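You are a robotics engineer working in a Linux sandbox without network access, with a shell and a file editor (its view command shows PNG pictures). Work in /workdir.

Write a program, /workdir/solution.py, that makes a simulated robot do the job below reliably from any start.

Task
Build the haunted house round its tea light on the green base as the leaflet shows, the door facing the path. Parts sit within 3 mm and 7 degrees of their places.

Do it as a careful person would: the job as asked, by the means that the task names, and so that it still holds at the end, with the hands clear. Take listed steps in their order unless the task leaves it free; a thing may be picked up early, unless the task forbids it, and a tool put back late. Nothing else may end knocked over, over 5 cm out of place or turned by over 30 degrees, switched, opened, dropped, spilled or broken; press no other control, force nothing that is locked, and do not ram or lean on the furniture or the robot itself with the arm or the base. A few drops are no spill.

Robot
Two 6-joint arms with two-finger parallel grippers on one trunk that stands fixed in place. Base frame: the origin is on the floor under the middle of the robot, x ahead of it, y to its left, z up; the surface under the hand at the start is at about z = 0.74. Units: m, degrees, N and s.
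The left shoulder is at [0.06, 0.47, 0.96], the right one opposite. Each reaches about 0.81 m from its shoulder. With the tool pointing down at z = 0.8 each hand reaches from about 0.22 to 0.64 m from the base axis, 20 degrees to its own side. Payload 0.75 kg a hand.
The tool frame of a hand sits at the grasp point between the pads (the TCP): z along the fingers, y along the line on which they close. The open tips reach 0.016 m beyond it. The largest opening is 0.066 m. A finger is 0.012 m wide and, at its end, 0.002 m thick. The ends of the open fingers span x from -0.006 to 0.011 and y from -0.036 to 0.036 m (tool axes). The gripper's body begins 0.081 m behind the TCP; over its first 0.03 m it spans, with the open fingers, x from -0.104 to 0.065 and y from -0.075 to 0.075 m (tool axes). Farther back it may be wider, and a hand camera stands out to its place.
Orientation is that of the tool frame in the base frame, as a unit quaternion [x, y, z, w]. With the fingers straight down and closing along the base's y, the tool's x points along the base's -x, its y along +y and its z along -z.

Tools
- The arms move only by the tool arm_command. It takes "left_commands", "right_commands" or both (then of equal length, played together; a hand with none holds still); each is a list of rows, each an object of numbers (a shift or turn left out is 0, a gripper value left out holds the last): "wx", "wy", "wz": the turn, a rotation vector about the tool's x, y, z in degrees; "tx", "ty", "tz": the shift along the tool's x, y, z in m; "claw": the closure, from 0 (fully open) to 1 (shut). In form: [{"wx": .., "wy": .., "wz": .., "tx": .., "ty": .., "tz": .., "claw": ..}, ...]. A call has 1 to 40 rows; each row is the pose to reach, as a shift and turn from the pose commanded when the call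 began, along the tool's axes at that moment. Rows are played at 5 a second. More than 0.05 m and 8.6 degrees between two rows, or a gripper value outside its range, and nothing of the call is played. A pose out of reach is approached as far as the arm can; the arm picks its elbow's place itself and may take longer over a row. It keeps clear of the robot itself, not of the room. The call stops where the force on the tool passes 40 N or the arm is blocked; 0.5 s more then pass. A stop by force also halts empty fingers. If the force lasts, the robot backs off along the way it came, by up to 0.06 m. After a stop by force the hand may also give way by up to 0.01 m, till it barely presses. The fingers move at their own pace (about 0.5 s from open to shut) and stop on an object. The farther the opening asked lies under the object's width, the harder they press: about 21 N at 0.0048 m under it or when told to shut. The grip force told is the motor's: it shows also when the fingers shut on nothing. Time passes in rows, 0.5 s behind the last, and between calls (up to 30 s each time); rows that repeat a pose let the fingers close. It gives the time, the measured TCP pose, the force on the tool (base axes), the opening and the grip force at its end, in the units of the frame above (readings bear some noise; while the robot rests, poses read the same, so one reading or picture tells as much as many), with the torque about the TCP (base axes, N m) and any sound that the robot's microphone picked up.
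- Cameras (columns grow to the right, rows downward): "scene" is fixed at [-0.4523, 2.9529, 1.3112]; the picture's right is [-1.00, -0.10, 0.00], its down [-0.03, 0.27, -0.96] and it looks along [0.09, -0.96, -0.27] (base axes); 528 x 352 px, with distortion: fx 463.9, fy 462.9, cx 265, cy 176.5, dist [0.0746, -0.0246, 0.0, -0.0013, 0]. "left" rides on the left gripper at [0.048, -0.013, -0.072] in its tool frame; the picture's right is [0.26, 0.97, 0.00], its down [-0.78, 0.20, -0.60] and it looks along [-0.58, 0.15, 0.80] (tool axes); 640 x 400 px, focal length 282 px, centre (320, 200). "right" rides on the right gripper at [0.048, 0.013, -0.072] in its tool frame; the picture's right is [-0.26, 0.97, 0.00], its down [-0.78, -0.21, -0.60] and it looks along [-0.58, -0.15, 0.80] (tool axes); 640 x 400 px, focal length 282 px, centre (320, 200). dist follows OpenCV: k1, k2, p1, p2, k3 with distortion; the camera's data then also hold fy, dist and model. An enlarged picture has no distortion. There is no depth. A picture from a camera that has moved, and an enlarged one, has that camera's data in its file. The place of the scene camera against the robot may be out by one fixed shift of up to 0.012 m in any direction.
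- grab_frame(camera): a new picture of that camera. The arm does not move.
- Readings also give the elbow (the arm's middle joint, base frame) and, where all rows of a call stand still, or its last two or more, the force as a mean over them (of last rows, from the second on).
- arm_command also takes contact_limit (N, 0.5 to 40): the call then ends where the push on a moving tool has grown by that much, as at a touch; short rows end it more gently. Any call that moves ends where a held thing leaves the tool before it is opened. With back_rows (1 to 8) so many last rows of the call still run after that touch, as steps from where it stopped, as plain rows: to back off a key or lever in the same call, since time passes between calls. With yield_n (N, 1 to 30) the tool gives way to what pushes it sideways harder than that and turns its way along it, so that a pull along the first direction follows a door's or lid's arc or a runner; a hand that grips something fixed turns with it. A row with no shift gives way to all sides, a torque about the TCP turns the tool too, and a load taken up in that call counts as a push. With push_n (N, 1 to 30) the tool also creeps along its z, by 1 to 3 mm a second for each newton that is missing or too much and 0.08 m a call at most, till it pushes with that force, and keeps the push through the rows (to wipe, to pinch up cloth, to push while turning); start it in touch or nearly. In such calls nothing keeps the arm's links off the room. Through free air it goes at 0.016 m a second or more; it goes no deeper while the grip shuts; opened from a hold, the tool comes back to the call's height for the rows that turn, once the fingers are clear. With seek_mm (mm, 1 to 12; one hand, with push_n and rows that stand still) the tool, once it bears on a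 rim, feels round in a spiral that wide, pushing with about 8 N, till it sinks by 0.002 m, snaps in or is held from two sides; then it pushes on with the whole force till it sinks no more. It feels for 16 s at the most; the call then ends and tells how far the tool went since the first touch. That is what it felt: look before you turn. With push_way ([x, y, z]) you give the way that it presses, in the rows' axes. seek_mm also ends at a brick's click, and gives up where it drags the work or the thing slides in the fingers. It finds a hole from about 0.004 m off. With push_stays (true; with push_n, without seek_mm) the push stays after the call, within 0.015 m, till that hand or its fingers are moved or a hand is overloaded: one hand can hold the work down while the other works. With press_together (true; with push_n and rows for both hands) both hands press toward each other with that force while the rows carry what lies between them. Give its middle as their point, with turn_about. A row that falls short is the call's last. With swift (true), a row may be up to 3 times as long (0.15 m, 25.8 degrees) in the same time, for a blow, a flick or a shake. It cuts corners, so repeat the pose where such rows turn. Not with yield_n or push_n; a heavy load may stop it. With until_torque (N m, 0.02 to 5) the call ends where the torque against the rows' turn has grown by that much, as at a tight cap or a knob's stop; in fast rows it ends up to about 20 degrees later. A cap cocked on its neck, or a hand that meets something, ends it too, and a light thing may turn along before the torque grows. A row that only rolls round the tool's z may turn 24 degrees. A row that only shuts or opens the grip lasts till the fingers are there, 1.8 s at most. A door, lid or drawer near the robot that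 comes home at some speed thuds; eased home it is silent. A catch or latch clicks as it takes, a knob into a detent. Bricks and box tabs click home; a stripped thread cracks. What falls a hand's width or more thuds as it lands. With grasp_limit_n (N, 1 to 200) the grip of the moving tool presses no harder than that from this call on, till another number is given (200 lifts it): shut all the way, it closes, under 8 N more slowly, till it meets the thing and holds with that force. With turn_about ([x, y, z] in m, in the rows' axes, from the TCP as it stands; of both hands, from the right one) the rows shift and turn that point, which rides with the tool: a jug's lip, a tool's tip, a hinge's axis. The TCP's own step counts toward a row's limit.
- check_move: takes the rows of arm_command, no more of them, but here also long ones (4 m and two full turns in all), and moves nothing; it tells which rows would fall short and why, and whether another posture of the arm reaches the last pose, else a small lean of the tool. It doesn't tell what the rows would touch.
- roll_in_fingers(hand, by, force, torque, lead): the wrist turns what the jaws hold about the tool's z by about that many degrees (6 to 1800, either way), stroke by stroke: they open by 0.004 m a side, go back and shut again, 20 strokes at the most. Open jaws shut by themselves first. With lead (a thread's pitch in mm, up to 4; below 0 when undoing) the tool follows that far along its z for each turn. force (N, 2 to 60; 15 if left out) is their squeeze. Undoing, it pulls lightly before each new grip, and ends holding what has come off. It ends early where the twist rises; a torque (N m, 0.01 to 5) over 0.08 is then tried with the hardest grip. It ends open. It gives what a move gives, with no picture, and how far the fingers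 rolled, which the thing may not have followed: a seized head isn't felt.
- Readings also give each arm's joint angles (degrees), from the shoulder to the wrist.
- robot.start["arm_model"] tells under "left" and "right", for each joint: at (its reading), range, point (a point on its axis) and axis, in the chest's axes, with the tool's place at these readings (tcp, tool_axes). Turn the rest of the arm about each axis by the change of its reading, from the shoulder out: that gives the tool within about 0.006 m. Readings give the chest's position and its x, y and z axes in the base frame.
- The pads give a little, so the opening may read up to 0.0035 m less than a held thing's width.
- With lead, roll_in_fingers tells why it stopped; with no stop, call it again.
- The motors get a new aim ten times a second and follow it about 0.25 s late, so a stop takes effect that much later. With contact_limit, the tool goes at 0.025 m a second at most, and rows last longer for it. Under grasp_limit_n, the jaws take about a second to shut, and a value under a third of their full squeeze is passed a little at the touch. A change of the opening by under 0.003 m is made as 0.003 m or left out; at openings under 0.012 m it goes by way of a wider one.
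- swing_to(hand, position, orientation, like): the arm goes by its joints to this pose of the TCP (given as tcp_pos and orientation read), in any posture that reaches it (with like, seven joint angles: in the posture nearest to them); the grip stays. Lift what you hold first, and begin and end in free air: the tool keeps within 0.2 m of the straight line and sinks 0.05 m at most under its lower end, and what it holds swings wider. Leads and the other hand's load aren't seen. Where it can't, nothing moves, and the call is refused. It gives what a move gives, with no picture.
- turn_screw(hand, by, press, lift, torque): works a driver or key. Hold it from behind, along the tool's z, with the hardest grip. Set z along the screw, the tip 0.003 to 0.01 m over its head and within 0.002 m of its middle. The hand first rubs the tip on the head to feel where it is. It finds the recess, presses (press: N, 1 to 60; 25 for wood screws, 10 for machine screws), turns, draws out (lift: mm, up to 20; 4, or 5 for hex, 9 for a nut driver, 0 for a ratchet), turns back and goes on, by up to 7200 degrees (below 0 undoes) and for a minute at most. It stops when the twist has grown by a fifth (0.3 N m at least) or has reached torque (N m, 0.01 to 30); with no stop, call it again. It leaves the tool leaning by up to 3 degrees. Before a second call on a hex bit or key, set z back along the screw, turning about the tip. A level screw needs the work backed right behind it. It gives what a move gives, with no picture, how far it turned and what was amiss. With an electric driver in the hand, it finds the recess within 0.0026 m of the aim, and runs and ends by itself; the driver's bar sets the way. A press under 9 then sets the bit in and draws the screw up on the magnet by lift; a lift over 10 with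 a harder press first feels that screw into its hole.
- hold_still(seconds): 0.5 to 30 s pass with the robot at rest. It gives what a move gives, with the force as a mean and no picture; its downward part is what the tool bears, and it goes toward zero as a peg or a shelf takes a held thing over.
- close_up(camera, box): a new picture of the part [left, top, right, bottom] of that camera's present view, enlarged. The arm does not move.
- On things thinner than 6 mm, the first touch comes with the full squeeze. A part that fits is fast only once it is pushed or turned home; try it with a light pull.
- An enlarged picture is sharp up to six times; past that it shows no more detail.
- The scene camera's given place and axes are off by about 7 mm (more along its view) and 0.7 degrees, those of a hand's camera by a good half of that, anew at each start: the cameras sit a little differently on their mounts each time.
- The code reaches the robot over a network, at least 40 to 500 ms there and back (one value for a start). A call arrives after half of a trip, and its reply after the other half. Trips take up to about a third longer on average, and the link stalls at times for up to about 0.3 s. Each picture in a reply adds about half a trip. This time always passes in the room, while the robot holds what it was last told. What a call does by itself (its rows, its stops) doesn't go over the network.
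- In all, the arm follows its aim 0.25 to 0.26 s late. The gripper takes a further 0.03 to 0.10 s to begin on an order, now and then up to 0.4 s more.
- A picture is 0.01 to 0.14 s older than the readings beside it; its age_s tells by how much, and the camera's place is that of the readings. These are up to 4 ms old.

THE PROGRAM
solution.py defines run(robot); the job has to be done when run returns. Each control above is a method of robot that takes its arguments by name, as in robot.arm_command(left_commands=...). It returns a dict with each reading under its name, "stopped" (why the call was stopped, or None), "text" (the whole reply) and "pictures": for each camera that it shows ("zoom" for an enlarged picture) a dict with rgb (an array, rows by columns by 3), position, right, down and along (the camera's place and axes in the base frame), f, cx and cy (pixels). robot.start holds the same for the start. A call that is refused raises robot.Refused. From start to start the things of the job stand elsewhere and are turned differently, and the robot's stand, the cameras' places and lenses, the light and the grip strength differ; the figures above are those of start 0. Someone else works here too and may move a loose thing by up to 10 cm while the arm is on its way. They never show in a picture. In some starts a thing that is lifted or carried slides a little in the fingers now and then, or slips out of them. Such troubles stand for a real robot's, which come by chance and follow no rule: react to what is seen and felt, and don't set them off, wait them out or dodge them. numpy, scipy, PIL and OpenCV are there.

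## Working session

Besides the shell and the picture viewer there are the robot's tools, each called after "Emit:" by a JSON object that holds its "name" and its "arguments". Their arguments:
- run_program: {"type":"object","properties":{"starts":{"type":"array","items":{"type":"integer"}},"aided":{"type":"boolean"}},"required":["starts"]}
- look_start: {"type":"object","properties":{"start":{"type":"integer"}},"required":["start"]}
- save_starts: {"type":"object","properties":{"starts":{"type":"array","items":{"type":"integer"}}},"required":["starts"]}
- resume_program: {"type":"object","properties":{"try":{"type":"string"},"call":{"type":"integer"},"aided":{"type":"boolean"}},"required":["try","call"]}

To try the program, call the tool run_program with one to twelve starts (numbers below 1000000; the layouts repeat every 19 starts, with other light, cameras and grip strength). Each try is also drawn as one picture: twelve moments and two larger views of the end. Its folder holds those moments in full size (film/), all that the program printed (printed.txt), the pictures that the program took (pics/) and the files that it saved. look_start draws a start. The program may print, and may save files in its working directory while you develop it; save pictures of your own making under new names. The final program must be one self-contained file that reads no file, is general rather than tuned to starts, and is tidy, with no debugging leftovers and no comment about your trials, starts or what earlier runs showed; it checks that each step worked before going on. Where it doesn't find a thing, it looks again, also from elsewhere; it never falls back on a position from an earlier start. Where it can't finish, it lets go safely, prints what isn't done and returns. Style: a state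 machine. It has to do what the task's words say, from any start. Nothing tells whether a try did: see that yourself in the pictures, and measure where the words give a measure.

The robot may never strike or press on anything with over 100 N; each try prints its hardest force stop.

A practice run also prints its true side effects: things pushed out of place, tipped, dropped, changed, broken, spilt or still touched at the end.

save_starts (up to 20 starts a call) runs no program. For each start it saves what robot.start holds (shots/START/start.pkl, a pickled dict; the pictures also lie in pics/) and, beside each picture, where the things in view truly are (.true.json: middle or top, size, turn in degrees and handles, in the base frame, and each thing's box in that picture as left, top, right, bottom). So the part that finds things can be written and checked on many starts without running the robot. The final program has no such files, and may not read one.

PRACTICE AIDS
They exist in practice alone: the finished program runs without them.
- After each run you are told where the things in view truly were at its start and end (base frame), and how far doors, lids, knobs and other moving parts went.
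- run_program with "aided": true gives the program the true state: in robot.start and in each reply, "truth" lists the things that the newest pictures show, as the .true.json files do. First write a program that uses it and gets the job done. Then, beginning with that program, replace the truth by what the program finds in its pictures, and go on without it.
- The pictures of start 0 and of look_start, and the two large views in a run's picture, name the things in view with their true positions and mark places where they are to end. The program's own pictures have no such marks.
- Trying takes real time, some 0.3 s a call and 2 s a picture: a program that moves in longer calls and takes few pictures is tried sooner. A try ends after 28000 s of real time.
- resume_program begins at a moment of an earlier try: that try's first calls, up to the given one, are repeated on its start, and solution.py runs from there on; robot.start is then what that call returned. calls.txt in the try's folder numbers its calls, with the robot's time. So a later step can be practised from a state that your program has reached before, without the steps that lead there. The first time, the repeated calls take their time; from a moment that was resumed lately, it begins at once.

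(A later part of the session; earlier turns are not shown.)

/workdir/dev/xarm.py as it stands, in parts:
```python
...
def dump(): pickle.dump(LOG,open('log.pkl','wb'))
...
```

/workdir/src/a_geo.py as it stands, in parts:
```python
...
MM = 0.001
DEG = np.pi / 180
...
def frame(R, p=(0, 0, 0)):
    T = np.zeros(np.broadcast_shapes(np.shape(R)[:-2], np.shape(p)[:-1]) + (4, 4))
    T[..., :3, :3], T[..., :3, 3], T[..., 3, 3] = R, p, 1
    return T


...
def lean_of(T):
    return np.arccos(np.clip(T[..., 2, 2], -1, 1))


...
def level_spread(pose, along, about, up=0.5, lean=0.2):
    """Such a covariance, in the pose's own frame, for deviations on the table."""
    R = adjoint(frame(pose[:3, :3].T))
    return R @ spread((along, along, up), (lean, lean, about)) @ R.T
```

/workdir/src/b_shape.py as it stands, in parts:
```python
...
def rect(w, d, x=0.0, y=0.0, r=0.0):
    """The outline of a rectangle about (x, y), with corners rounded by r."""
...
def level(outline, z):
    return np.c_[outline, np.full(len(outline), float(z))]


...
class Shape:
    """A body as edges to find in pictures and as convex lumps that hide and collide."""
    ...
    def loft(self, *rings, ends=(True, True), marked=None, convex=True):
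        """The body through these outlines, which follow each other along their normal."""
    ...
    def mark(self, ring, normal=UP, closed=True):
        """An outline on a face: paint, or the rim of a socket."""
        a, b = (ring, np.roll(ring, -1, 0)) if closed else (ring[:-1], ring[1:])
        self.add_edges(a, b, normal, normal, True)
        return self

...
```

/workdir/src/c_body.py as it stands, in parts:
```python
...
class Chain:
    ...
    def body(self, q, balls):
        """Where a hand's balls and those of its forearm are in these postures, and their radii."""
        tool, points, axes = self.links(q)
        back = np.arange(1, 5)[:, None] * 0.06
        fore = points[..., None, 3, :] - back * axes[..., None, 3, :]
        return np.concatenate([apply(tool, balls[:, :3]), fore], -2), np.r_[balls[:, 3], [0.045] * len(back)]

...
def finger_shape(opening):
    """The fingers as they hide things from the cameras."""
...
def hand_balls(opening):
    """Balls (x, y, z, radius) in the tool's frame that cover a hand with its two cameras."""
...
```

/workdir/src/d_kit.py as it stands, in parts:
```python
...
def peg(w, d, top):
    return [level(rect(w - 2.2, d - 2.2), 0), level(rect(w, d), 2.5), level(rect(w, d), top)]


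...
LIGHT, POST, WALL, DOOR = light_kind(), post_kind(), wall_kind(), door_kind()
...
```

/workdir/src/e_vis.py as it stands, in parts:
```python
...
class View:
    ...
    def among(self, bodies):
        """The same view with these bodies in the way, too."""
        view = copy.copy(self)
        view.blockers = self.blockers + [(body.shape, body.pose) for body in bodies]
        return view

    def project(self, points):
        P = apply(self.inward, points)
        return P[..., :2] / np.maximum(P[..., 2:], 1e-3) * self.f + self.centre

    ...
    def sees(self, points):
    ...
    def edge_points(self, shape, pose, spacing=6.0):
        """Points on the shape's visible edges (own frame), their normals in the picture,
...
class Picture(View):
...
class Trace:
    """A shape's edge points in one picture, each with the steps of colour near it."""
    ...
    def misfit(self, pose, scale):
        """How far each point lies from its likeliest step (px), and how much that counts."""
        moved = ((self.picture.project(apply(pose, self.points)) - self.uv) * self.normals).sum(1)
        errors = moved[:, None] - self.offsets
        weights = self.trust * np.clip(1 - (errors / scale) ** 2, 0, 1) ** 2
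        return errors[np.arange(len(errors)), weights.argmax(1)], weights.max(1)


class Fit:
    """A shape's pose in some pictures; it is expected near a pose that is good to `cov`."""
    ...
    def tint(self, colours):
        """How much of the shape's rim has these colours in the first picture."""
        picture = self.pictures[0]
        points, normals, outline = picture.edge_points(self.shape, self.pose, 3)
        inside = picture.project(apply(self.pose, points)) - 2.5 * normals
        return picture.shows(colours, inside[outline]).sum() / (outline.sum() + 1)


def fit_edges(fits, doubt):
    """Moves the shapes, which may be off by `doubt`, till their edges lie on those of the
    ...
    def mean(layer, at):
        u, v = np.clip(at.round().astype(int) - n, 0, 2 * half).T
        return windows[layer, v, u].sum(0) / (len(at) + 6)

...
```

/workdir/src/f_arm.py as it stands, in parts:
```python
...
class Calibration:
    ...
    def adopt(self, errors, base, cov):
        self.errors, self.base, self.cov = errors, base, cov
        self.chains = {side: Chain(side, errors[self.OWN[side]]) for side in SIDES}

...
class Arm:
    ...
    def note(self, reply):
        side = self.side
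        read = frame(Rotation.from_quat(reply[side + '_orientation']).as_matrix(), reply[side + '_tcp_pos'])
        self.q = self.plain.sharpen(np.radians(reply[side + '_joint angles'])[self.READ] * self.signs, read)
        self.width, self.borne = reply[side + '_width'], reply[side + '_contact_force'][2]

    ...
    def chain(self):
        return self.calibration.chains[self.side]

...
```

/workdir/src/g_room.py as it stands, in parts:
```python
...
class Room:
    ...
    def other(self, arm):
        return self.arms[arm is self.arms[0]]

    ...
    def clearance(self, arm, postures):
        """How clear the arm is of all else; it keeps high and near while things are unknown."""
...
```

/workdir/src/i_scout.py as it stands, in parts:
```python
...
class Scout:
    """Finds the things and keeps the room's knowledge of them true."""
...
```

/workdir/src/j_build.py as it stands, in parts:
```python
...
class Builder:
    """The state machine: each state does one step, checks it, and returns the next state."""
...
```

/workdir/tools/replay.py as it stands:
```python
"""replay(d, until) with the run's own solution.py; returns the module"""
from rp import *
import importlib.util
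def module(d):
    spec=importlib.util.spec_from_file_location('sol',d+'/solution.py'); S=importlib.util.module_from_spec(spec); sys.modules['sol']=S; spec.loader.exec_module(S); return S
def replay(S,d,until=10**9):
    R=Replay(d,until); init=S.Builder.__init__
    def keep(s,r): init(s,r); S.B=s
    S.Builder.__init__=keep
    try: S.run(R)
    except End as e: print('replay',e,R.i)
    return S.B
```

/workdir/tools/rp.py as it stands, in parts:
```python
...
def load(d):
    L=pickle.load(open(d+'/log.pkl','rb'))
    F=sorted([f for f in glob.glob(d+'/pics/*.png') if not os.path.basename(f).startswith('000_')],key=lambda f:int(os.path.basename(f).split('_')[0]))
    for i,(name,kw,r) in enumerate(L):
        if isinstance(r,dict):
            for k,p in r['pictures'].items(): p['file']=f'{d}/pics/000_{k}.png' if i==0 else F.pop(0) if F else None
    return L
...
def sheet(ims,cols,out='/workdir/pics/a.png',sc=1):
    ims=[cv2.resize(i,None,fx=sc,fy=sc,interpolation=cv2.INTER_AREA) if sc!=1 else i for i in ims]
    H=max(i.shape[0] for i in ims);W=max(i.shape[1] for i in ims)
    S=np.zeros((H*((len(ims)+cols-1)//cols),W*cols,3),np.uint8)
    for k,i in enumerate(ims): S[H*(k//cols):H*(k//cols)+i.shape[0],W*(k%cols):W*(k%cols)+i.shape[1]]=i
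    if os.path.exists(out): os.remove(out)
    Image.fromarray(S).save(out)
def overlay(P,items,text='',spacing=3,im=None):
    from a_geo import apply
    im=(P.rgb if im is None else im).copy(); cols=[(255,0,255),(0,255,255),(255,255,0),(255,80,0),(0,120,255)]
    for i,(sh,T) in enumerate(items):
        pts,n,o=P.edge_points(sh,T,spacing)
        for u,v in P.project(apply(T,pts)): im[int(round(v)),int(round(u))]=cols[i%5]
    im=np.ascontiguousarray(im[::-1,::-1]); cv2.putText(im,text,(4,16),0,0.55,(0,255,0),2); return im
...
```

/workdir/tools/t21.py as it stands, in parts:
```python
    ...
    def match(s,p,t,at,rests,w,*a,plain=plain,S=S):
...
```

View /workdir/pics/a.png

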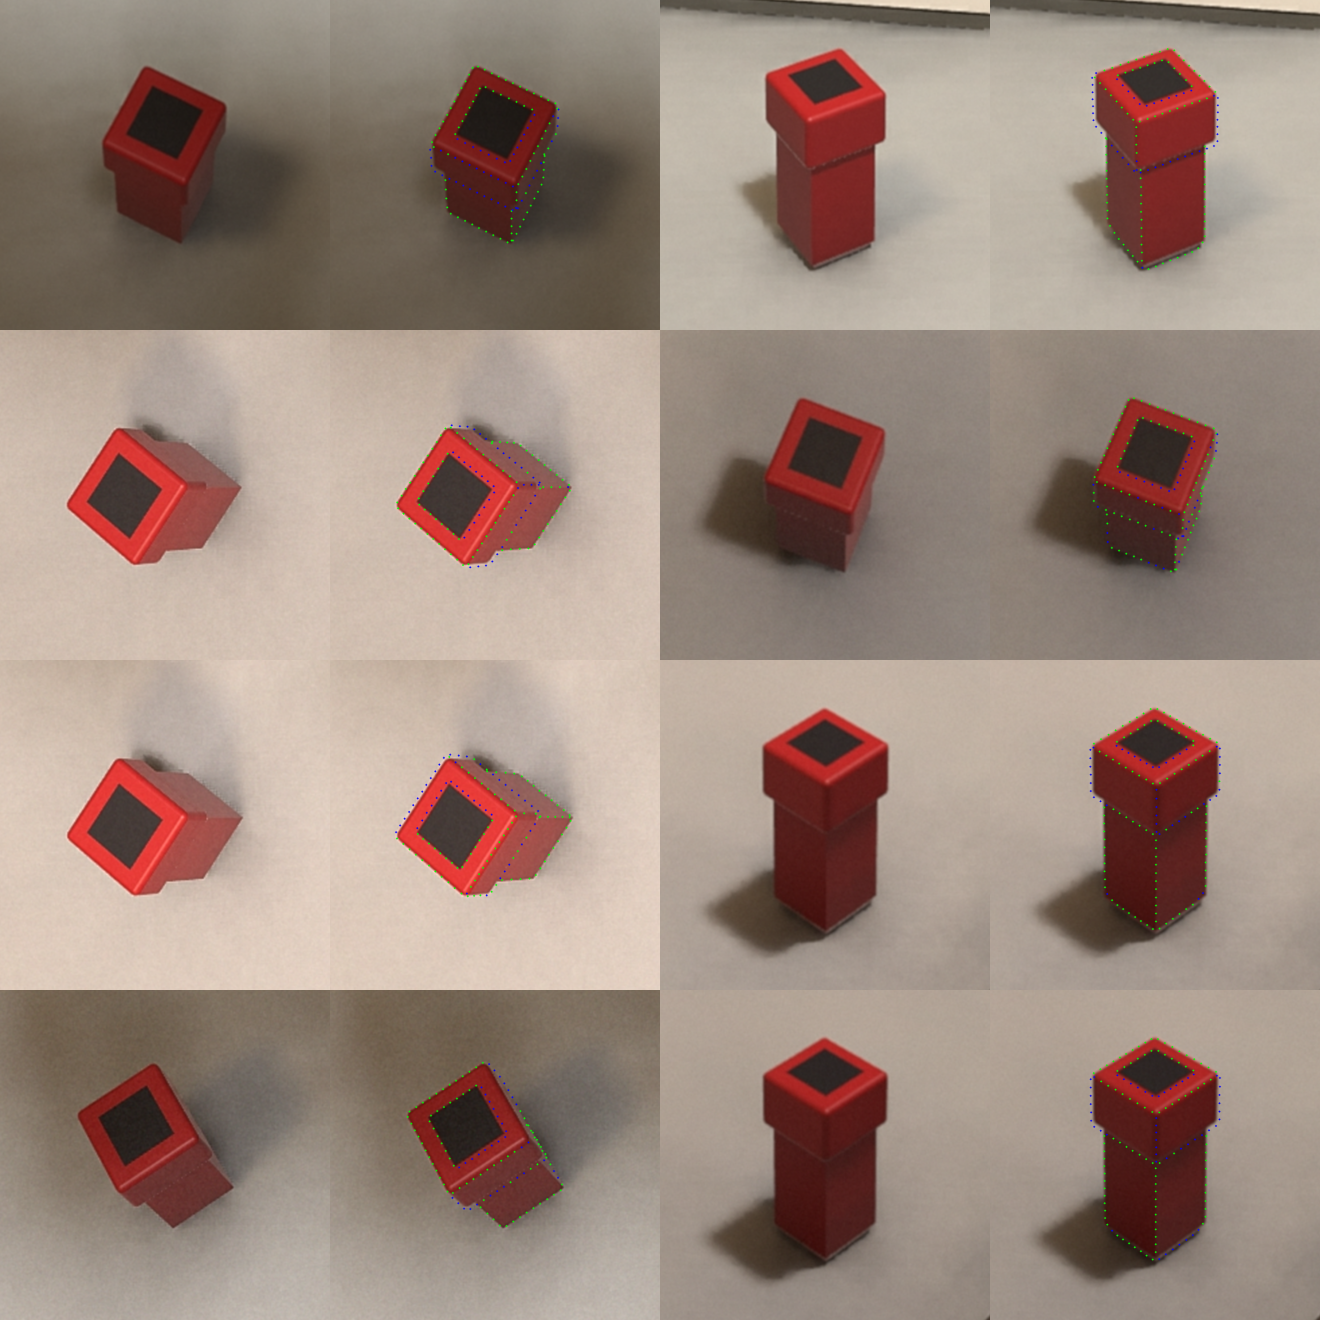

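```bash
cd /workdir/tools; export OMP_NUM_THREADS=1; cat > dump.py <<'E'
"""dump.py run start until: all pictures of a run with the room's state at the time -> data/run_start.pkl"""
from replay import *
import sys
run,n=int(sys.argv[1]),int(sys.argv[2]); until=int(sys.argv[3]) if len(sys.argv)>3 else 10**9
d=f'../runs/{run:03d}_start{n}'; S=module(d); out=[]; plain=S.Scout.look; match=S.Scout.match; M=[]
def look(s,arm,*a,**k):
    p=plain(s,arm,*a,**k); r=s.room; o=r.other(arm); i=len(S._REC.log)-1
    out.append(dict(call=i,side=arm.side,q=p.q,rgb=p.rgb,f=p.f,centre=p.centre,white=p.white,opening=arm.opening,errors=arm.calibration.errors,
      oq=o.q,oopening=o.opening,things=[(t.kind.name,t.lost,None if t.place is None else t.place,r.things.index(t.parent) if t.parent in r.things else getattr(t.parent,'side',None)) for t in r.things]))
    return p
def mt(s,p,t,at,rests,w,*a):
    f=match(s,p,t,at,rests,w,*a)
    if w==.02: M.append((len(S._REC.log)-1,t.kind.name,at,f.pose,f.share))
    return f
S.Scout.look=look; S.Scout.match=mt
replay(S,d,until); os.makedirs('data',exist_ok=True); pickle.dump((out,M),open(f'data/{run}_{n}.pkl','wb'))
E
(for a in "38 64" "45 60" "49 64" "42" "39"; do python dump.py 24 $a; done > /tmp/d1.txt 2>&1 &
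for a in "40 64" "46 80" "47" "48" "44"; do python dump.py 24 $a; done > /tmp/d2.txt 2>&1 ; wait) > /dev/null 2>&1 &
sleep 1; echo started; cat calls.py; cat dry.py | head -80
```

```text
started
from rp import *
d=sys.argv[1]; L=pickle.load(open(d+'/log.pkl','rb'))
for i in range(int(sys.argv[2]),int(sys.argv[3])+1):
    n,k,r=L[i]
    if n in('arm_command','swing_to'):
        s=k.get('hand') or list(k)[0].split('_')[0]; rows=k.get(s+'_commands',[{}]); w=rows[-1]
        print(i,n[:3],s[0],len(rows),' '.join(f'{w.get(a,0)*m:.1f}' for a,m in zip(('tx','ty','tz','wx','wy','wz','claw'),(1e3,1e3,1e3,1,1,1,1))),'| t',r['time_s'],np.array(r[s+'_tcp_pos'])*1000,np.array(r[s+'_joint angles'])[[0,1,3,4,5,6]],'F',np.array(r[s+'_contact_force']),'w',r[s+'_width'],r[s+'_grip_force'],(r['stopped'] or '')[:40], ' '.join(l for l in r['text'].split('\n') if not re.match('(left|right|chest|time)',l))[:int(sys.argv[4]) if len(sys.argv)>4 else 0])
    else: print(i,n,k)
"""the whole state machine on a true room with a perfect arm and no vision: tests ways"""
from sim import *
import j_build as J, f_arm
from j_build import *
def dry(n):
    room=room_of(n)
    class R: start=pickle.load(open(f'/workdir/shots/{n}/start.pkl','rb')); Refused=KeyError
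    b=Builder(R); b.room=room; b.planner=Planner(room); b.scout=Scout(room,b.planner); b.calibration.views=[1]; st=dict(calls=0,noway=0,rot=0,mingap=1)
    def travel(s,route,pace=.04,opening=None):
        st['calls']+=1; st['rot']+=np.abs(np.diff(np.r_[[s.q],route],axis=0)).max(1).sum(); s.q=np.array(route[-1])
        P,r=s.chain.body(s.q,s.balls()); st['mingap']=min(st['mingap'],room.gaps(P,r,[room.other(s)],False))
    def grip(s,o): s.width=o or b.move.width; s.opening=s.width
    def to(s,tip,goal,*a): s.q=s.chain.joints(shift(goal-apply(s.pose,tip))@s.pose); return 0
    Arm.travel,Arm.grip,Arm.home_in,Arm.lower,Arm.relax=travel,grip,to,to,lambda s:0
    Scout.look=lambda *a:None; Scout.refit=lambda *a:True; Scout.gauge=lambda s,parts,p:[(1,0,1)]*len(parts)
    def sight(s,m):
        P=np.r_[m.thing.points()]; st.setdefault('seen',[]).append(room.other(m.arm).view().among(room.solids([m.thing])+[m.arm]).sees(P).mean()); return 1,1
    Scout.sight=sight
    Builder.inspect=lambda s:s.park
    way=Planner.way
    def w(s,a,g):
        o=way(s,a,g); st['noway']+=not o; return o
    b.planner.way=lambda a,g:w(b.planner,a,g)
    b.survey=b.choose; t0=time.time(); b.run()
    print(n,'calls',st['calls'],'noway',st['noway'],'rot %.0f'%(st['rot']/DEG),'mingap %.0f'%(st['mingap']*1000),'seen',np.array(st.get('seen',[])).round(1),'%.0fs'%(time.time()-t0),flush=True)
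for n in map(int,sys.argv[1:]): dry(n)
```

```bash
cd /workdir; ls runs/024_start47/film runs/024_start47 | head -40; cat start0/pics/000_scene.json | head -30; cat shots/0/pics/000_scene.true.json | python -c "
import json,sys
for t in json.load(sys.stdin)['things']: print(t['name'],t.get('centre'),t.get('size'),t.get('turn'))"
```

```text
runs/024_start47:
calls.txt
film
film.png
log.pkl
pics
printed.txt
solution.py
trace.txt

runs/024_start47/film:
00_0s.png
01_52s.png
02_77s.png
03_119s.png
04_187s.png
05_250s.png
06_354s.png
07_441s.png
08_618s.png
09_851s.png
10_950s.png
11_1098s.png
{"position": [-0.4523, 2.9529, 1.3112], "right": [-0.9953, -0.0971, 0.0], "down": [-0.0265, 0.2712, -0.9622], "along": [0.0934, -0.9576, -0.2724], "f": 463.9, "cx": 265.0, "cy": 176.5, "fy": 462.9, "dist": [0.0746, -0.0246, 0.0, -0.0013, 0], "model": "radial", "age_s": 0.064}graveyard base [0.544, -0.031, 0.749] [0.19, 0.15, 0.018] None
battery tea light [0.339, 0.034, 0.758] [0.037, 0.037, 0.036] None
window wall [0.452, 0.202, 0.776] [0.063, 0.005, 0.064] None
window wall [0.421, 0.209, 0.776] [0.063, 0.005, 0.064] None
window wall [0.39, 0.216, 0.776] [0.063, 0.005, 0.064] None
door wall [0.359, 0.223, 0.776] [0.063, 0.005, 0.064] None
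grooved corner post [0.506, -0.182, 0.782] [0.016, 0.016, 0.076] None
grooved corner post [0.506, -0.226, 0.782] [0.016, 0.016, 0.076] None
grooved corner post [0.506, -0.27, 0.782] [0.016, 0.016, 0.076] None
grooved corner post [0.506, -0.314, 0.782] [0.016, 0.016, 0.076] None
upper storey [0.563, 0.179, 0.768] [0.1, 0.1, 0.056] None
slate roof [0.36, 0.329, 0.758] [0.078, 0.056, 0.036] None
chimney [0.636, -0.189, 0.756] [0.015, 0.015, 0.032] None
chimney [0.309, -0.324, 0.756] [0.015, 0.015, 0.032] None
roof bat [0.448, -0.288, 0.775] [0.052, 0.008, 0.062] None
gravestone [0.39, -0.192, 0.766] [0.026, 0.008, 0.044] None
```

View /workdir/runs/024_start47/film/01_52s.png

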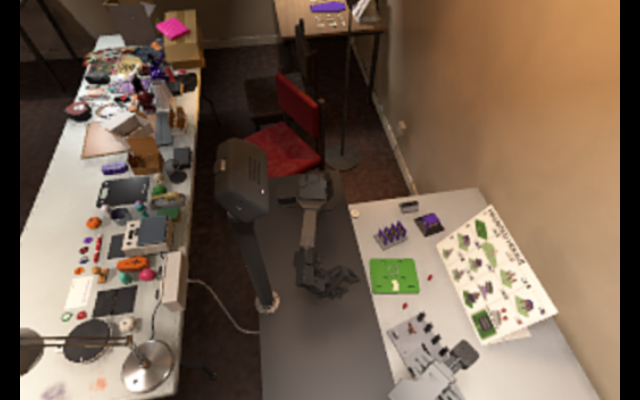

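```bash
cd /workdir/tools; export OMP_NUM_THREADS=1; cat > t22.py <<'E'
from rp import *
ims=[np.array(Image.open(f'/workdir/shots/{n}/pics/000_scene.png').convert('RGB')) for n in (0,1,2,3,5,7,9,12,16)]
sheet(ims,3,sc=.9)
E
python t22.py; cp /workdir/pics/a.png /workdir/pics/b.png
```

```text
(no output)
```

View /workdir/pics/b.png

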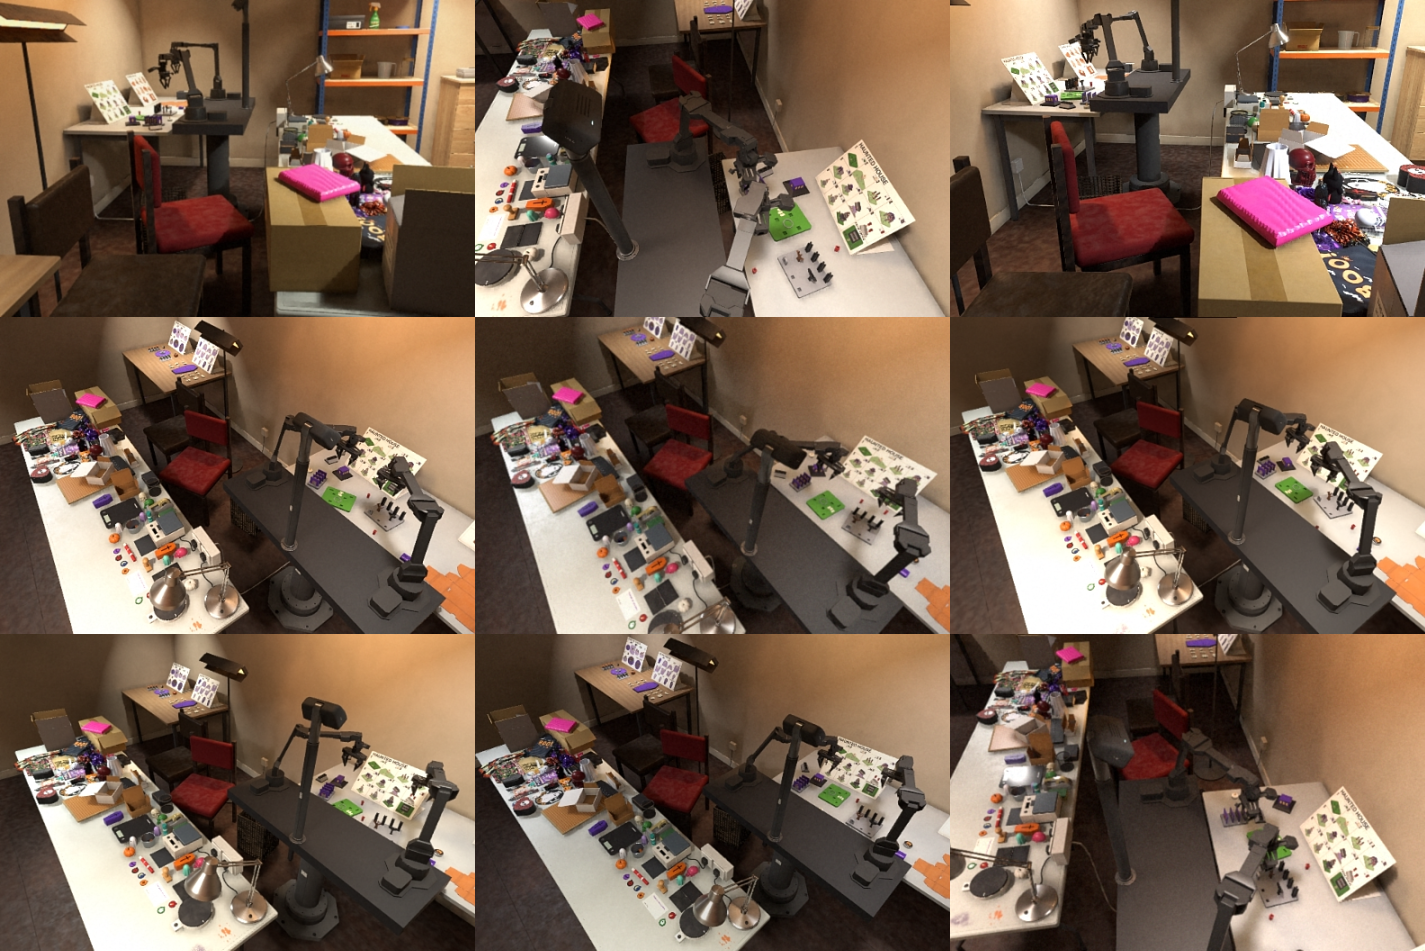

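```bash
cd /workdir/tools; cat > ds.py <<'E'
"""rebuild pictures and rooms from dump.py's data with the current source"""
from rp import *
import j_build as M
from j_build import *
def data(run,n): return pickle.load(open(f'/workdir/tools/data/{run}_{n}.pkl','rb'))
def scene(e,errors=None):
    class R: start=pickle.load(open('/workdir/shots/0/start.pkl','rb')); Refused=KeyError
    b=Builder(R); room=b.room; b.calibration.adopt(e['errors'] if errors is None else errors,None,None); arms={a.side:a for a in room.arms}
    a=arms[e['side']]; o=room.other(a); a.q,a.opening,o.q,o.opening=e['q'],e['opening'],e['oq'],e['oopening']
    for t,(name,lost,place,parent) in zip(room.things,e['things']):
        t.lost,t.place,t.parent=lost,place,(None if parent is None else arms[parent] if isinstance(parent,str) else room.things[parent])
    p=Picture(dict(rgb=e['rgb'],f=e['f'],cx=e['centre'][0]+.5,cy=e['centre'][1]+.5),a.side,a.q,a.pose,a.chain.mount,finger_shape(a.opening),e['white']); p.call=e['call']
    return b,p.among([o])
E
sleep 240; cat /tmp/d1.txt /tmp/d2.txt | tail; ls data
```

```text
Setback: the post did not go in
Setback: the window wall does not sit well
Setback: the roof is not where it was
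Setback: the chimney did not go in
Setback: the chimney is not where it was
Setback: the arm fell short
Setback: the tree did not go in
The house is built.
Setback: the tea light is not where it was
The house is built.
24_38.pkl
24_39.pkl
24_40.pkl
24_42.pkl
24_44.pkl
24_45.pkl
24_46.pkl
24_47.pkl
24_48.pkl
24_49.pkl
```

```bash
cd /workdir/tools; export OMP_NUM_THREADS=1; cat > t23.py <<'E'
from ds import *
ims=[]
for n in (39,44,48):
    E,_=data(24,n); err=E[-1]['errors']; pics=[scene(e,err)[1] for e in E[:19]]
    def slab(x): return Shape().loft(level(rect(x+250,1200,(x-250)/2),780),level(rect(x+250,1200,(x-250)/2),833))
    sh=slab(170); use=[p for p in pics if len(p.edge_points(sh,np.eye(4))[0])>30]
    for p in use[:3]: ims.append(overlay(p,[(sh,np.eye(4))],f'{n} {p.call} eye {p.eye*1000}',6))
sheet(ims,3,sc=.7)
E
python t23.py
```

```text
(no output)
```

View /workdir/pics/a.png

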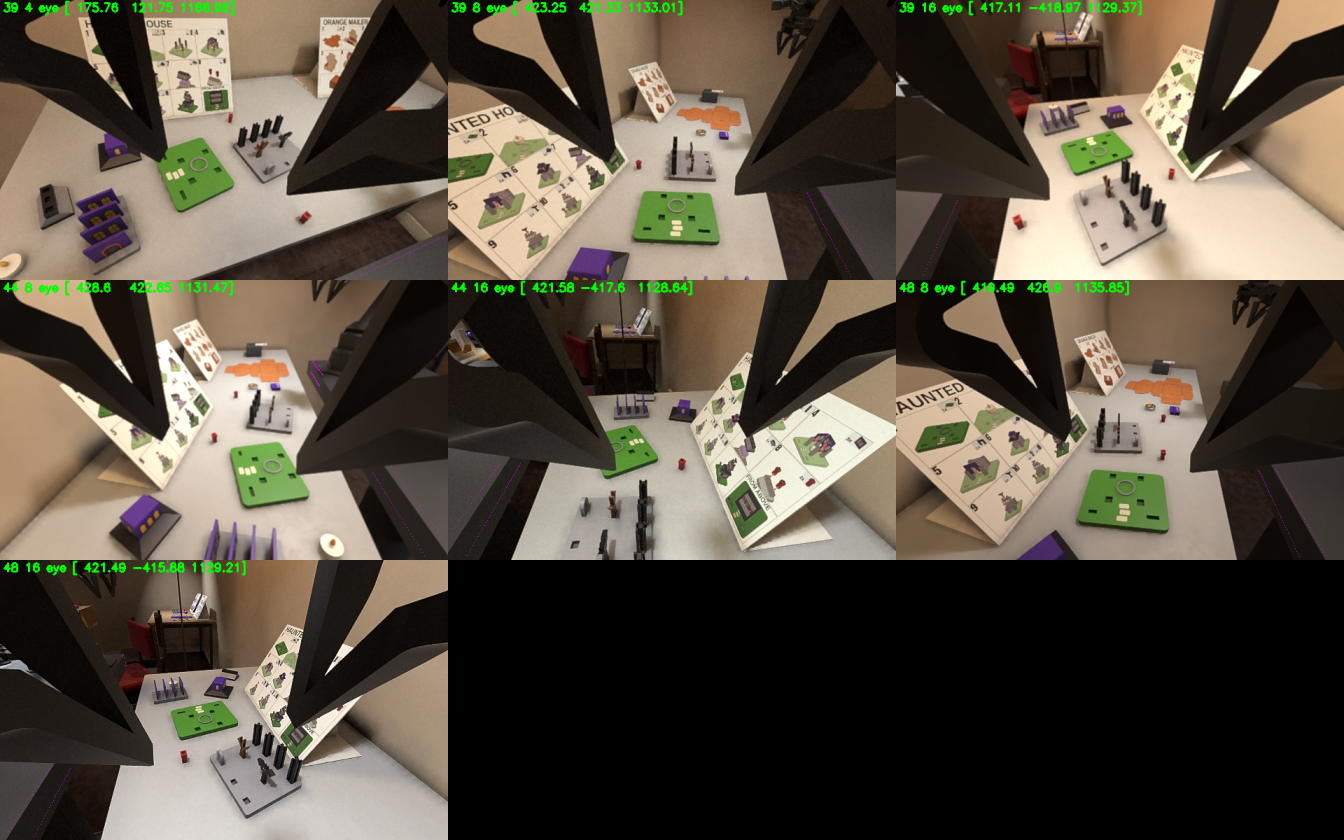

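```bash
cd /workdir/tools; export OMP_NUM_THREADS=1; cat > t23.py <<'E'
from ds import *
ims=[]
for n in (39,44,48):
    E,_=data(24,n); err=E[-1]['errors']; pics=[scene(e,err)[1] for e in E[:19]]
    for p in pics:
        line=np.c_[np.full(200,.17),np.linspace(-.6,.6,200),np.full(200,.833)]
        if p.sees(line).sum()<15 or len(ims)>5: continue
        im=(255*(p.rgb/255.)**.45).astype(np.uint8)
        for x,z,c in ((.17,.833,(255,0,255)),(.15,.833,(0,255,255)),(.19,.833,(255,255,0)),(.17,.78,(255,0,0))):
            line=np.c_[np.full(200,x),np.linspace(-.6,.6,200),np.full(200,z)]
            for u,v in p.project(line[p.sees(line)]): im[int(round(v)),int(round(u))]=c
        print(n,p.call,p.eye*1000); ims.append(im[::-1,::-1])
sheet(ims,2,sc=1)
E
python t23.py
```

```text
39 4 [ 175.76  121.75 1166.96]
39 8 [ 423.25  421.33 1133.01]
39 16 [ 417.11 -418.97 1129.37]
44 8 [ 428.6   422.65 1131.47]
44 16 [ 421.58 -417.6  1128.64]
44 35 [  31.59  118.01 1061.25]
```

View /workdir/pics/a.png

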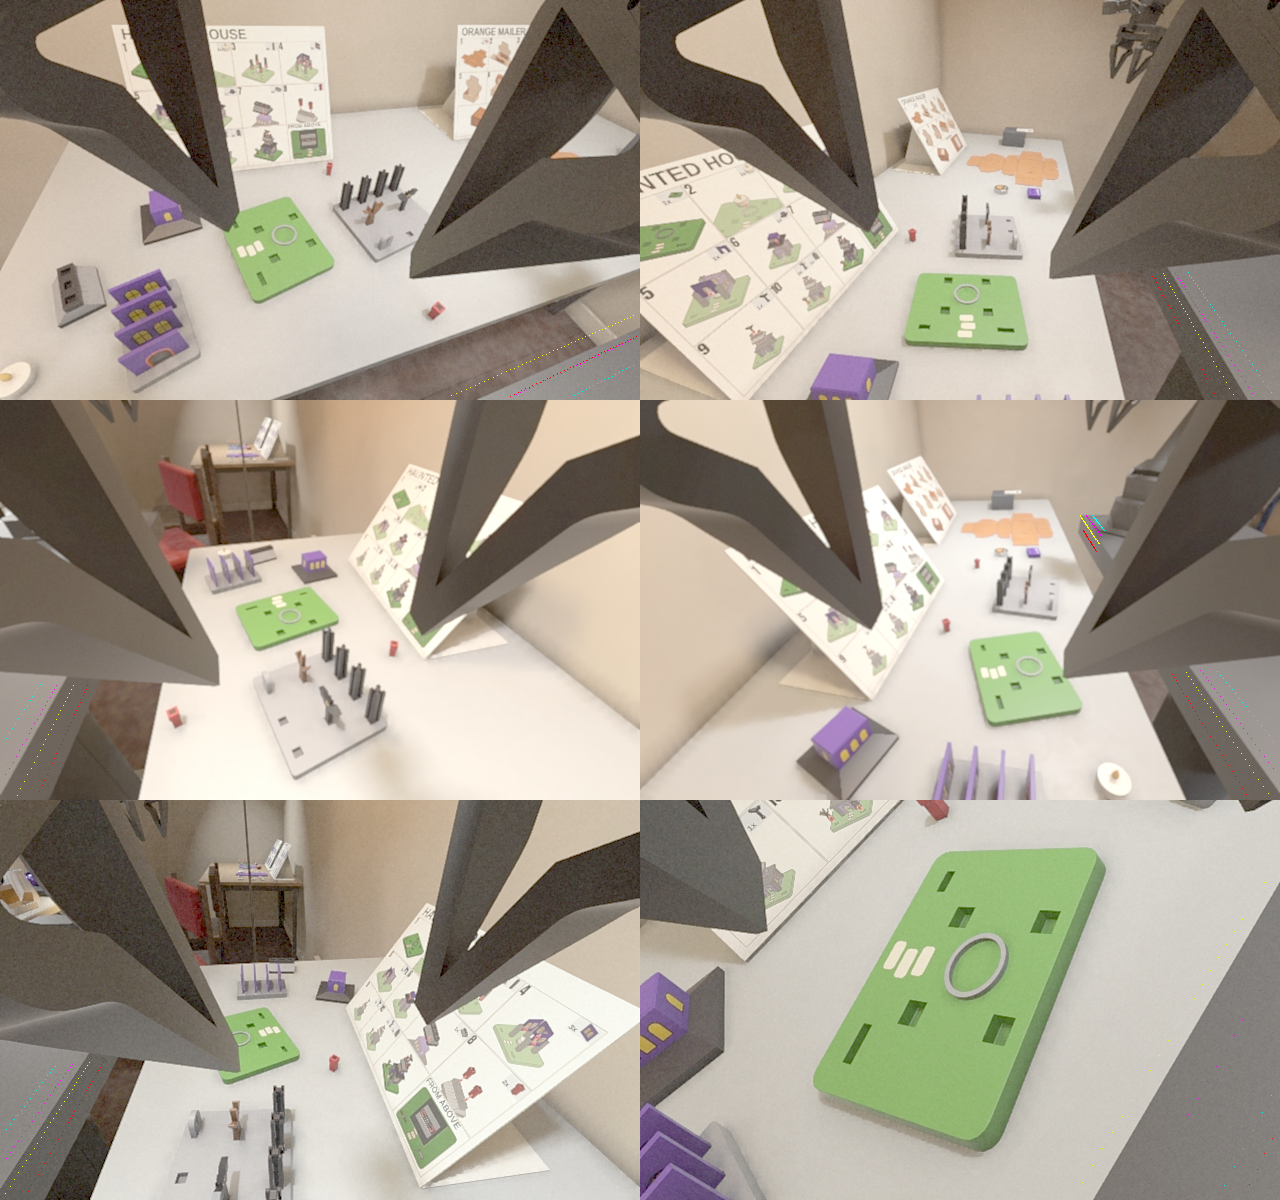

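```bash
cd /workdir; grep -E "== approach|SETBACK|STOPPED" runs/024_start43/trace.txt | tail -4 | cut -c1-180; k=$(grep -m1 STOPPED runs/024_start43/trace.txt | awk '{print $1}'); cd tools; python calls.py ../runs/024_start43 $((k-3)) $((k+1)) 100 | cut -c1-260; cd ..; grep -c "study .* False" runs/024_start*/trace.txt | tr '\n' ' '; echo; grep -E "SETBACK|STOPPED|cand|confirm|match" runs/024_start42/trace.txt | sed -n '/STOPPED/,$p' | head -24 | cut -c1-190; cd tools; cat > t24.py <<'E'
from ds import *
E,_=data(24,48); b,p=scene(E[-1]); L=load('../runs/024_start48'); a=b.room.arms[0]
sh=Shape().loft(level(rect(430,1240,-35),790),level(rect(430,1240,-35),853))
for i in (627,628,630,633):
    a.note(L[i][2]); P,r=a.chain.body(a.q,hand_balls(.02)); g=sh.clearance(P,1)-r; print(i,a.q/DEG,g.min()*1000,P[g.argmin()]*1000,r[g.argmin()])
E
python t24.py
```

```text
 390 == approach t=660 cpu=73 upper storey left cost 0.10 tilt 20 w 44+11 at [593.4 183.6 738.8] 143 to [385.8 -22.2 814.5]
 421 == approach t=702 cpu=76 roof left cost 0.09 tilt 30 w 20+11 at [366.4 312.2 741.1] 128 to [386.8 -23.1 864.8]
 433 STOPPED stopped in row 23 (left hand): the held thing left the tool; the commanded pose is now the measured one
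 434 SETBACK stopped in row 23 (left hand): the held thing left the tool; the commanded pose is now the measured one
430 arm l 1 5.0 -0.5 -4.3 0.0 0.0 0.0 0.0 | t 716.9 [366.8 313.7 785.6] [ 32.5  37.6  96.3  -9.7  78.  -14.2] F [ 0.4 -0.9 -0.2] w 0.0311 0.1  
431 arm l 1 0.0 0.0 0.0 0.0 0.0 0.0 1.0 | t 717.9 [366.7 313.8 785.7] [ 32.5  37.6  96.3  -9.7  78.  -14.2] F [ 1.8 -0.7 -0.3] w 0.0189 33.1  
432 arm l 6 16.0 1.7 -36.3 -0.5 -1.8 0.0 0.0 | t 720.9 [367.4 313.5 816.8] [ 32.5  33.5  96.3  -9.7  81.6 -15. ] F [-1.   0.9 -2.5] w 0.0186 33.2  
433 arm l 25 -163.1 -194.7 -228.5 -66.7 1.0 117.0 0.0 | t 726.6 [380.6  -9.3 979.2] [  64.8   33.5   61.6  -27.6   69.2 -114.5] F [-0.3 -2.3  0.6] w 0.0 26.2 stopped in row 23 (left hand): the held  stopped in row 23 (left hand): the held thing left the tool; 
434 swi l 1 0.0 0.0 0.0 0.0 0.0 0.0 0.0 | t 727.5 [380.6  -9.2 979.2] [  64.8   33.5   61.6  -27.6   69.2 -114.5] F [-0.5  0.7 -0.6] w 0.0 25.8  
runs/024_start38/trace.txt:4 runs/024_start39/trace.txt:4 runs/024_start40/trace.txt:3 runs/024_start41/trace.txt:5 runs/024_start42/trace.txt:2 runs/024_start43/trace.txt:3 runs/024_start44/trace.txt:3 runs/024_start45/trace.txt:4 runs/024_start46/trace.txt:3 runs/024_start47/trace.txt:115 runs/024_start48/trace.txt:2 runs/024_start49/trace.txt:4 
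 103 STOPPED stopped in row 21 (left hand): the held thing left the tool; the commanded pose is now the measured one
 104 SETBACK stopped in row 21 (left hand): the held thing left the tool; the commanded pose is now the measured one
 109    cand tea light 
 111    cand tea light [736 -493 765] l132 s0.57 w0.1 t0.67 | [475 560 764] l132 s0.57 w0.1 t0.33 | [494 -239 765] l132 s0.56 w0.0 t0.54
 113       match l0 s0.15 n106 w-4.2 t0.00
 113       match l132 s0.27 n100 w-2.8 t0.00
 113    confirm tea light False [737.7 -528.4 763.7] -167 l132
 118    cand tea light [545 252 764] l132 s0.56 w0.1 t0.51 | [549 262 765] l132 s0.53 w-0.3 t0.57 | [627 609 764] l132 s0.45 w-0.4 t0.85
 119       match l0 s0.29 n118 w-2.9 t0.52
 119       match l132 s0.42 n109 w-1.3 t0.49
 119    confirm tea light False [558.7 241.7 765.0] -150 l132
 120       match l0 s0.37 n113 w-1.9 t0.53
 120       match l132 s0.45 n93 w-0.9 t0.38
 120    confirm tea light False [540.8 241.3 765.6] 93 l132
 125    cand tea light [272 467 764] l132 s0.59 w0.2 t0.37 | [630 -568 765] l132 s0.50 w-0.2 t0.75 | [640 -602 740] l0 s0.47 w-0.3 t0.55
 127       match l0 s0.34 n37 w-1.3 t0.00
 127       match l132 s0.40 n43 w-1.0 t0.00
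 127    confirm tea light False [307.3 465.1 764.1] -76 l132
 129       match l0 s0.15 n116 w-4.3 t0.89
 129       match l132 s0.27 n93 w-2.7 t0.83
 129    confirm tea light False [624.4 -599.5 764.2] 36 l132
 134    cand tea light [544 240 764] l132 s0.74 w1.1 t0.41 | [268 -581 765] l132 s0.51 w-0.2 t0.91 | [843 -467 740] l0 s0.45 w-0.4 t0.62
 136       match l0 s0.29 n108 w-2.7 t0.43
 136       match l132 s0.54 n93 w-0.1 t0.34
627 [-75.14  54.41  55.69  34.69  63.78  93.59] -15.063820135352492 [190.94 -60.13 857.67] 0.026000000000000002
628 [-75.15  55.59  54.9   34.87  63.01  93.3 ] -14.372242854505231 [191.63 -62.69 849.83] 0.026000000000000002
630 [-75.17  55.58  55.37  35.02  62.48  93.  ] -14.741205280626259 [191.26 -62.15 847.61] 0.026000000000000002
633 [-75.16  55.61  55.33  35.08  62.43  93.08] -14.556432393474129 [191.44 -82.2  848.09] 0.026000000000000002
```

```bash
cd /workdir/tools; export OMP_NUM_THREADS=1; cat > t25.py <<'E'
from ds import *
E,Mt=data(24,42); ims=[]
for e in E:
    if e['call'] in (116,118,119,120,134,136):
        b,p=scene(e); T=frame(np.eye(3),(.548,.246,.74)); its=[(LIGHT.shape,T)]+[(LIGHT.shape,m[3]) for m in Mt if m[0]==e['call']]
        ims.append(overlay(p,its,str(e['call']),4))
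sheet(ims,2)
E
python t25.py
```

```text
(no output)
```

View /workdir/pics/a.png

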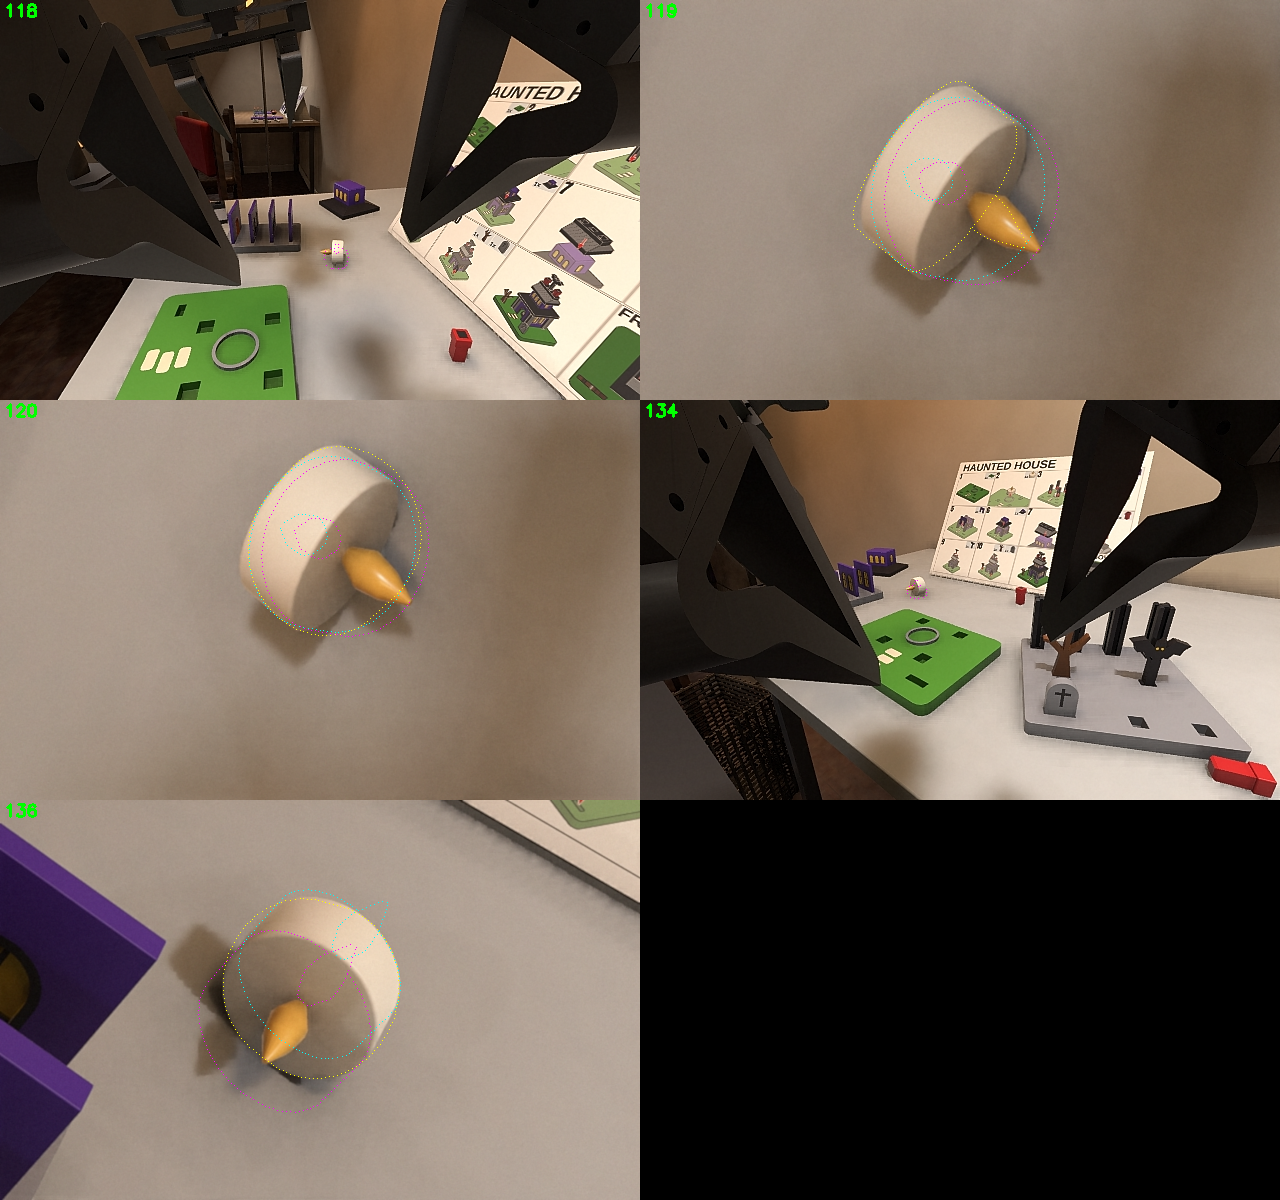

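```bash
cd /workdir/tools; export OMP_NUM_THREADS=1
cat > t26.py <<'E'
from ds import *
from scipy.optimize import minimize
V=[]
for n in (38,40,45,46,49):
    E,Mt=data(24,n)
    for e in E:
        m=[m for m in Mt if m[0]==e['call'] and m[1]=='chimney' and lean_of(m[3])<.1 and m[4]>.595]
        if m: V.append((scene(e)[1],m[0][3]))
V=V[::2]; print(len(V))
def octa(w,c): return np.array([[sx*a,sy*b] for k,(sx,sy) in enumerate([(1,1),(-1,1),(-1,-1),(1,-1)]) for a,b in ([(w/2,w/2-c),(w/2-c,w/2)][::1 if k%2==0 else -1])])
def shape(c,sq,zs,z0,z1,w):
    s=Shape().loft(*peg(12,12,z0),ends=(True,False))
    s.loft(level(octa(w-2*c,c/2),z0),level(octa(w,c),z0+c),level(octa(w,c),z1-c),level(octa(w-2*c,c/2),z1),marked=False)
    return s.mark(level(rect(sq,sq),zs))
def ev(x,show=False):
    s=shape(*x); out=[]
    for p,T in V:
        f,=fit_edges([Fit([p],s,T,level_spread(T,3,3,1,.5))],MM); e,w=Trace(p,s,f.pose,3).misfit(f.pose,1.5); out.append((w.mean(),f.share,f.count,f.tint(['red'])))
    if show: print(np.array(out).T)
    return np.mean(out,0)[0]
x=np.array([.6,9,32.2,22,32,15.]); print(ev(x,1))
for step in (.2,.2,.1):
    for k in range(6):
        x=max([x+d*step*np.eye(6)[k] for d in (-1,0,1)],key=ev)
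    print(x,ev(x))
ev(x,1)
E
python t26.py
```

```text
8
[[  0.63   0.68   0.72   0.73   0.63   0.72   0.62   0.65]
 [  0.87   0.93   0.88   0.88   0.89   0.92   0.84   0.89]
 [110.   131.   110.   110.   104.    97.   104.   102.  ]
 [  0.72   0.87   0.57   0.54   0.72   0.98   0.5    0.71]]
0.6736922841092676
[ 0.8  9.  32.  22.2 32.  15. ] 0.6865310627761996
[ 0.8  9.  32.  22.2 32.  15. ] 0.6865310627761996
[ 0.8  9.1 32.  22.2 32.  15. ] 0.6893062209550888
[[  0.64   0.69   0.74   0.75   0.64   0.74   0.66   0.66]
 [  0.86   0.9    0.91   0.91   0.87   0.92   0.89   0.85]
 [110.   131.   110.   110.   104.    97.   109.   103.  ]
 [  0.71   0.89   0.57   0.56   0.73   0.99   0.52   0.76]]
```

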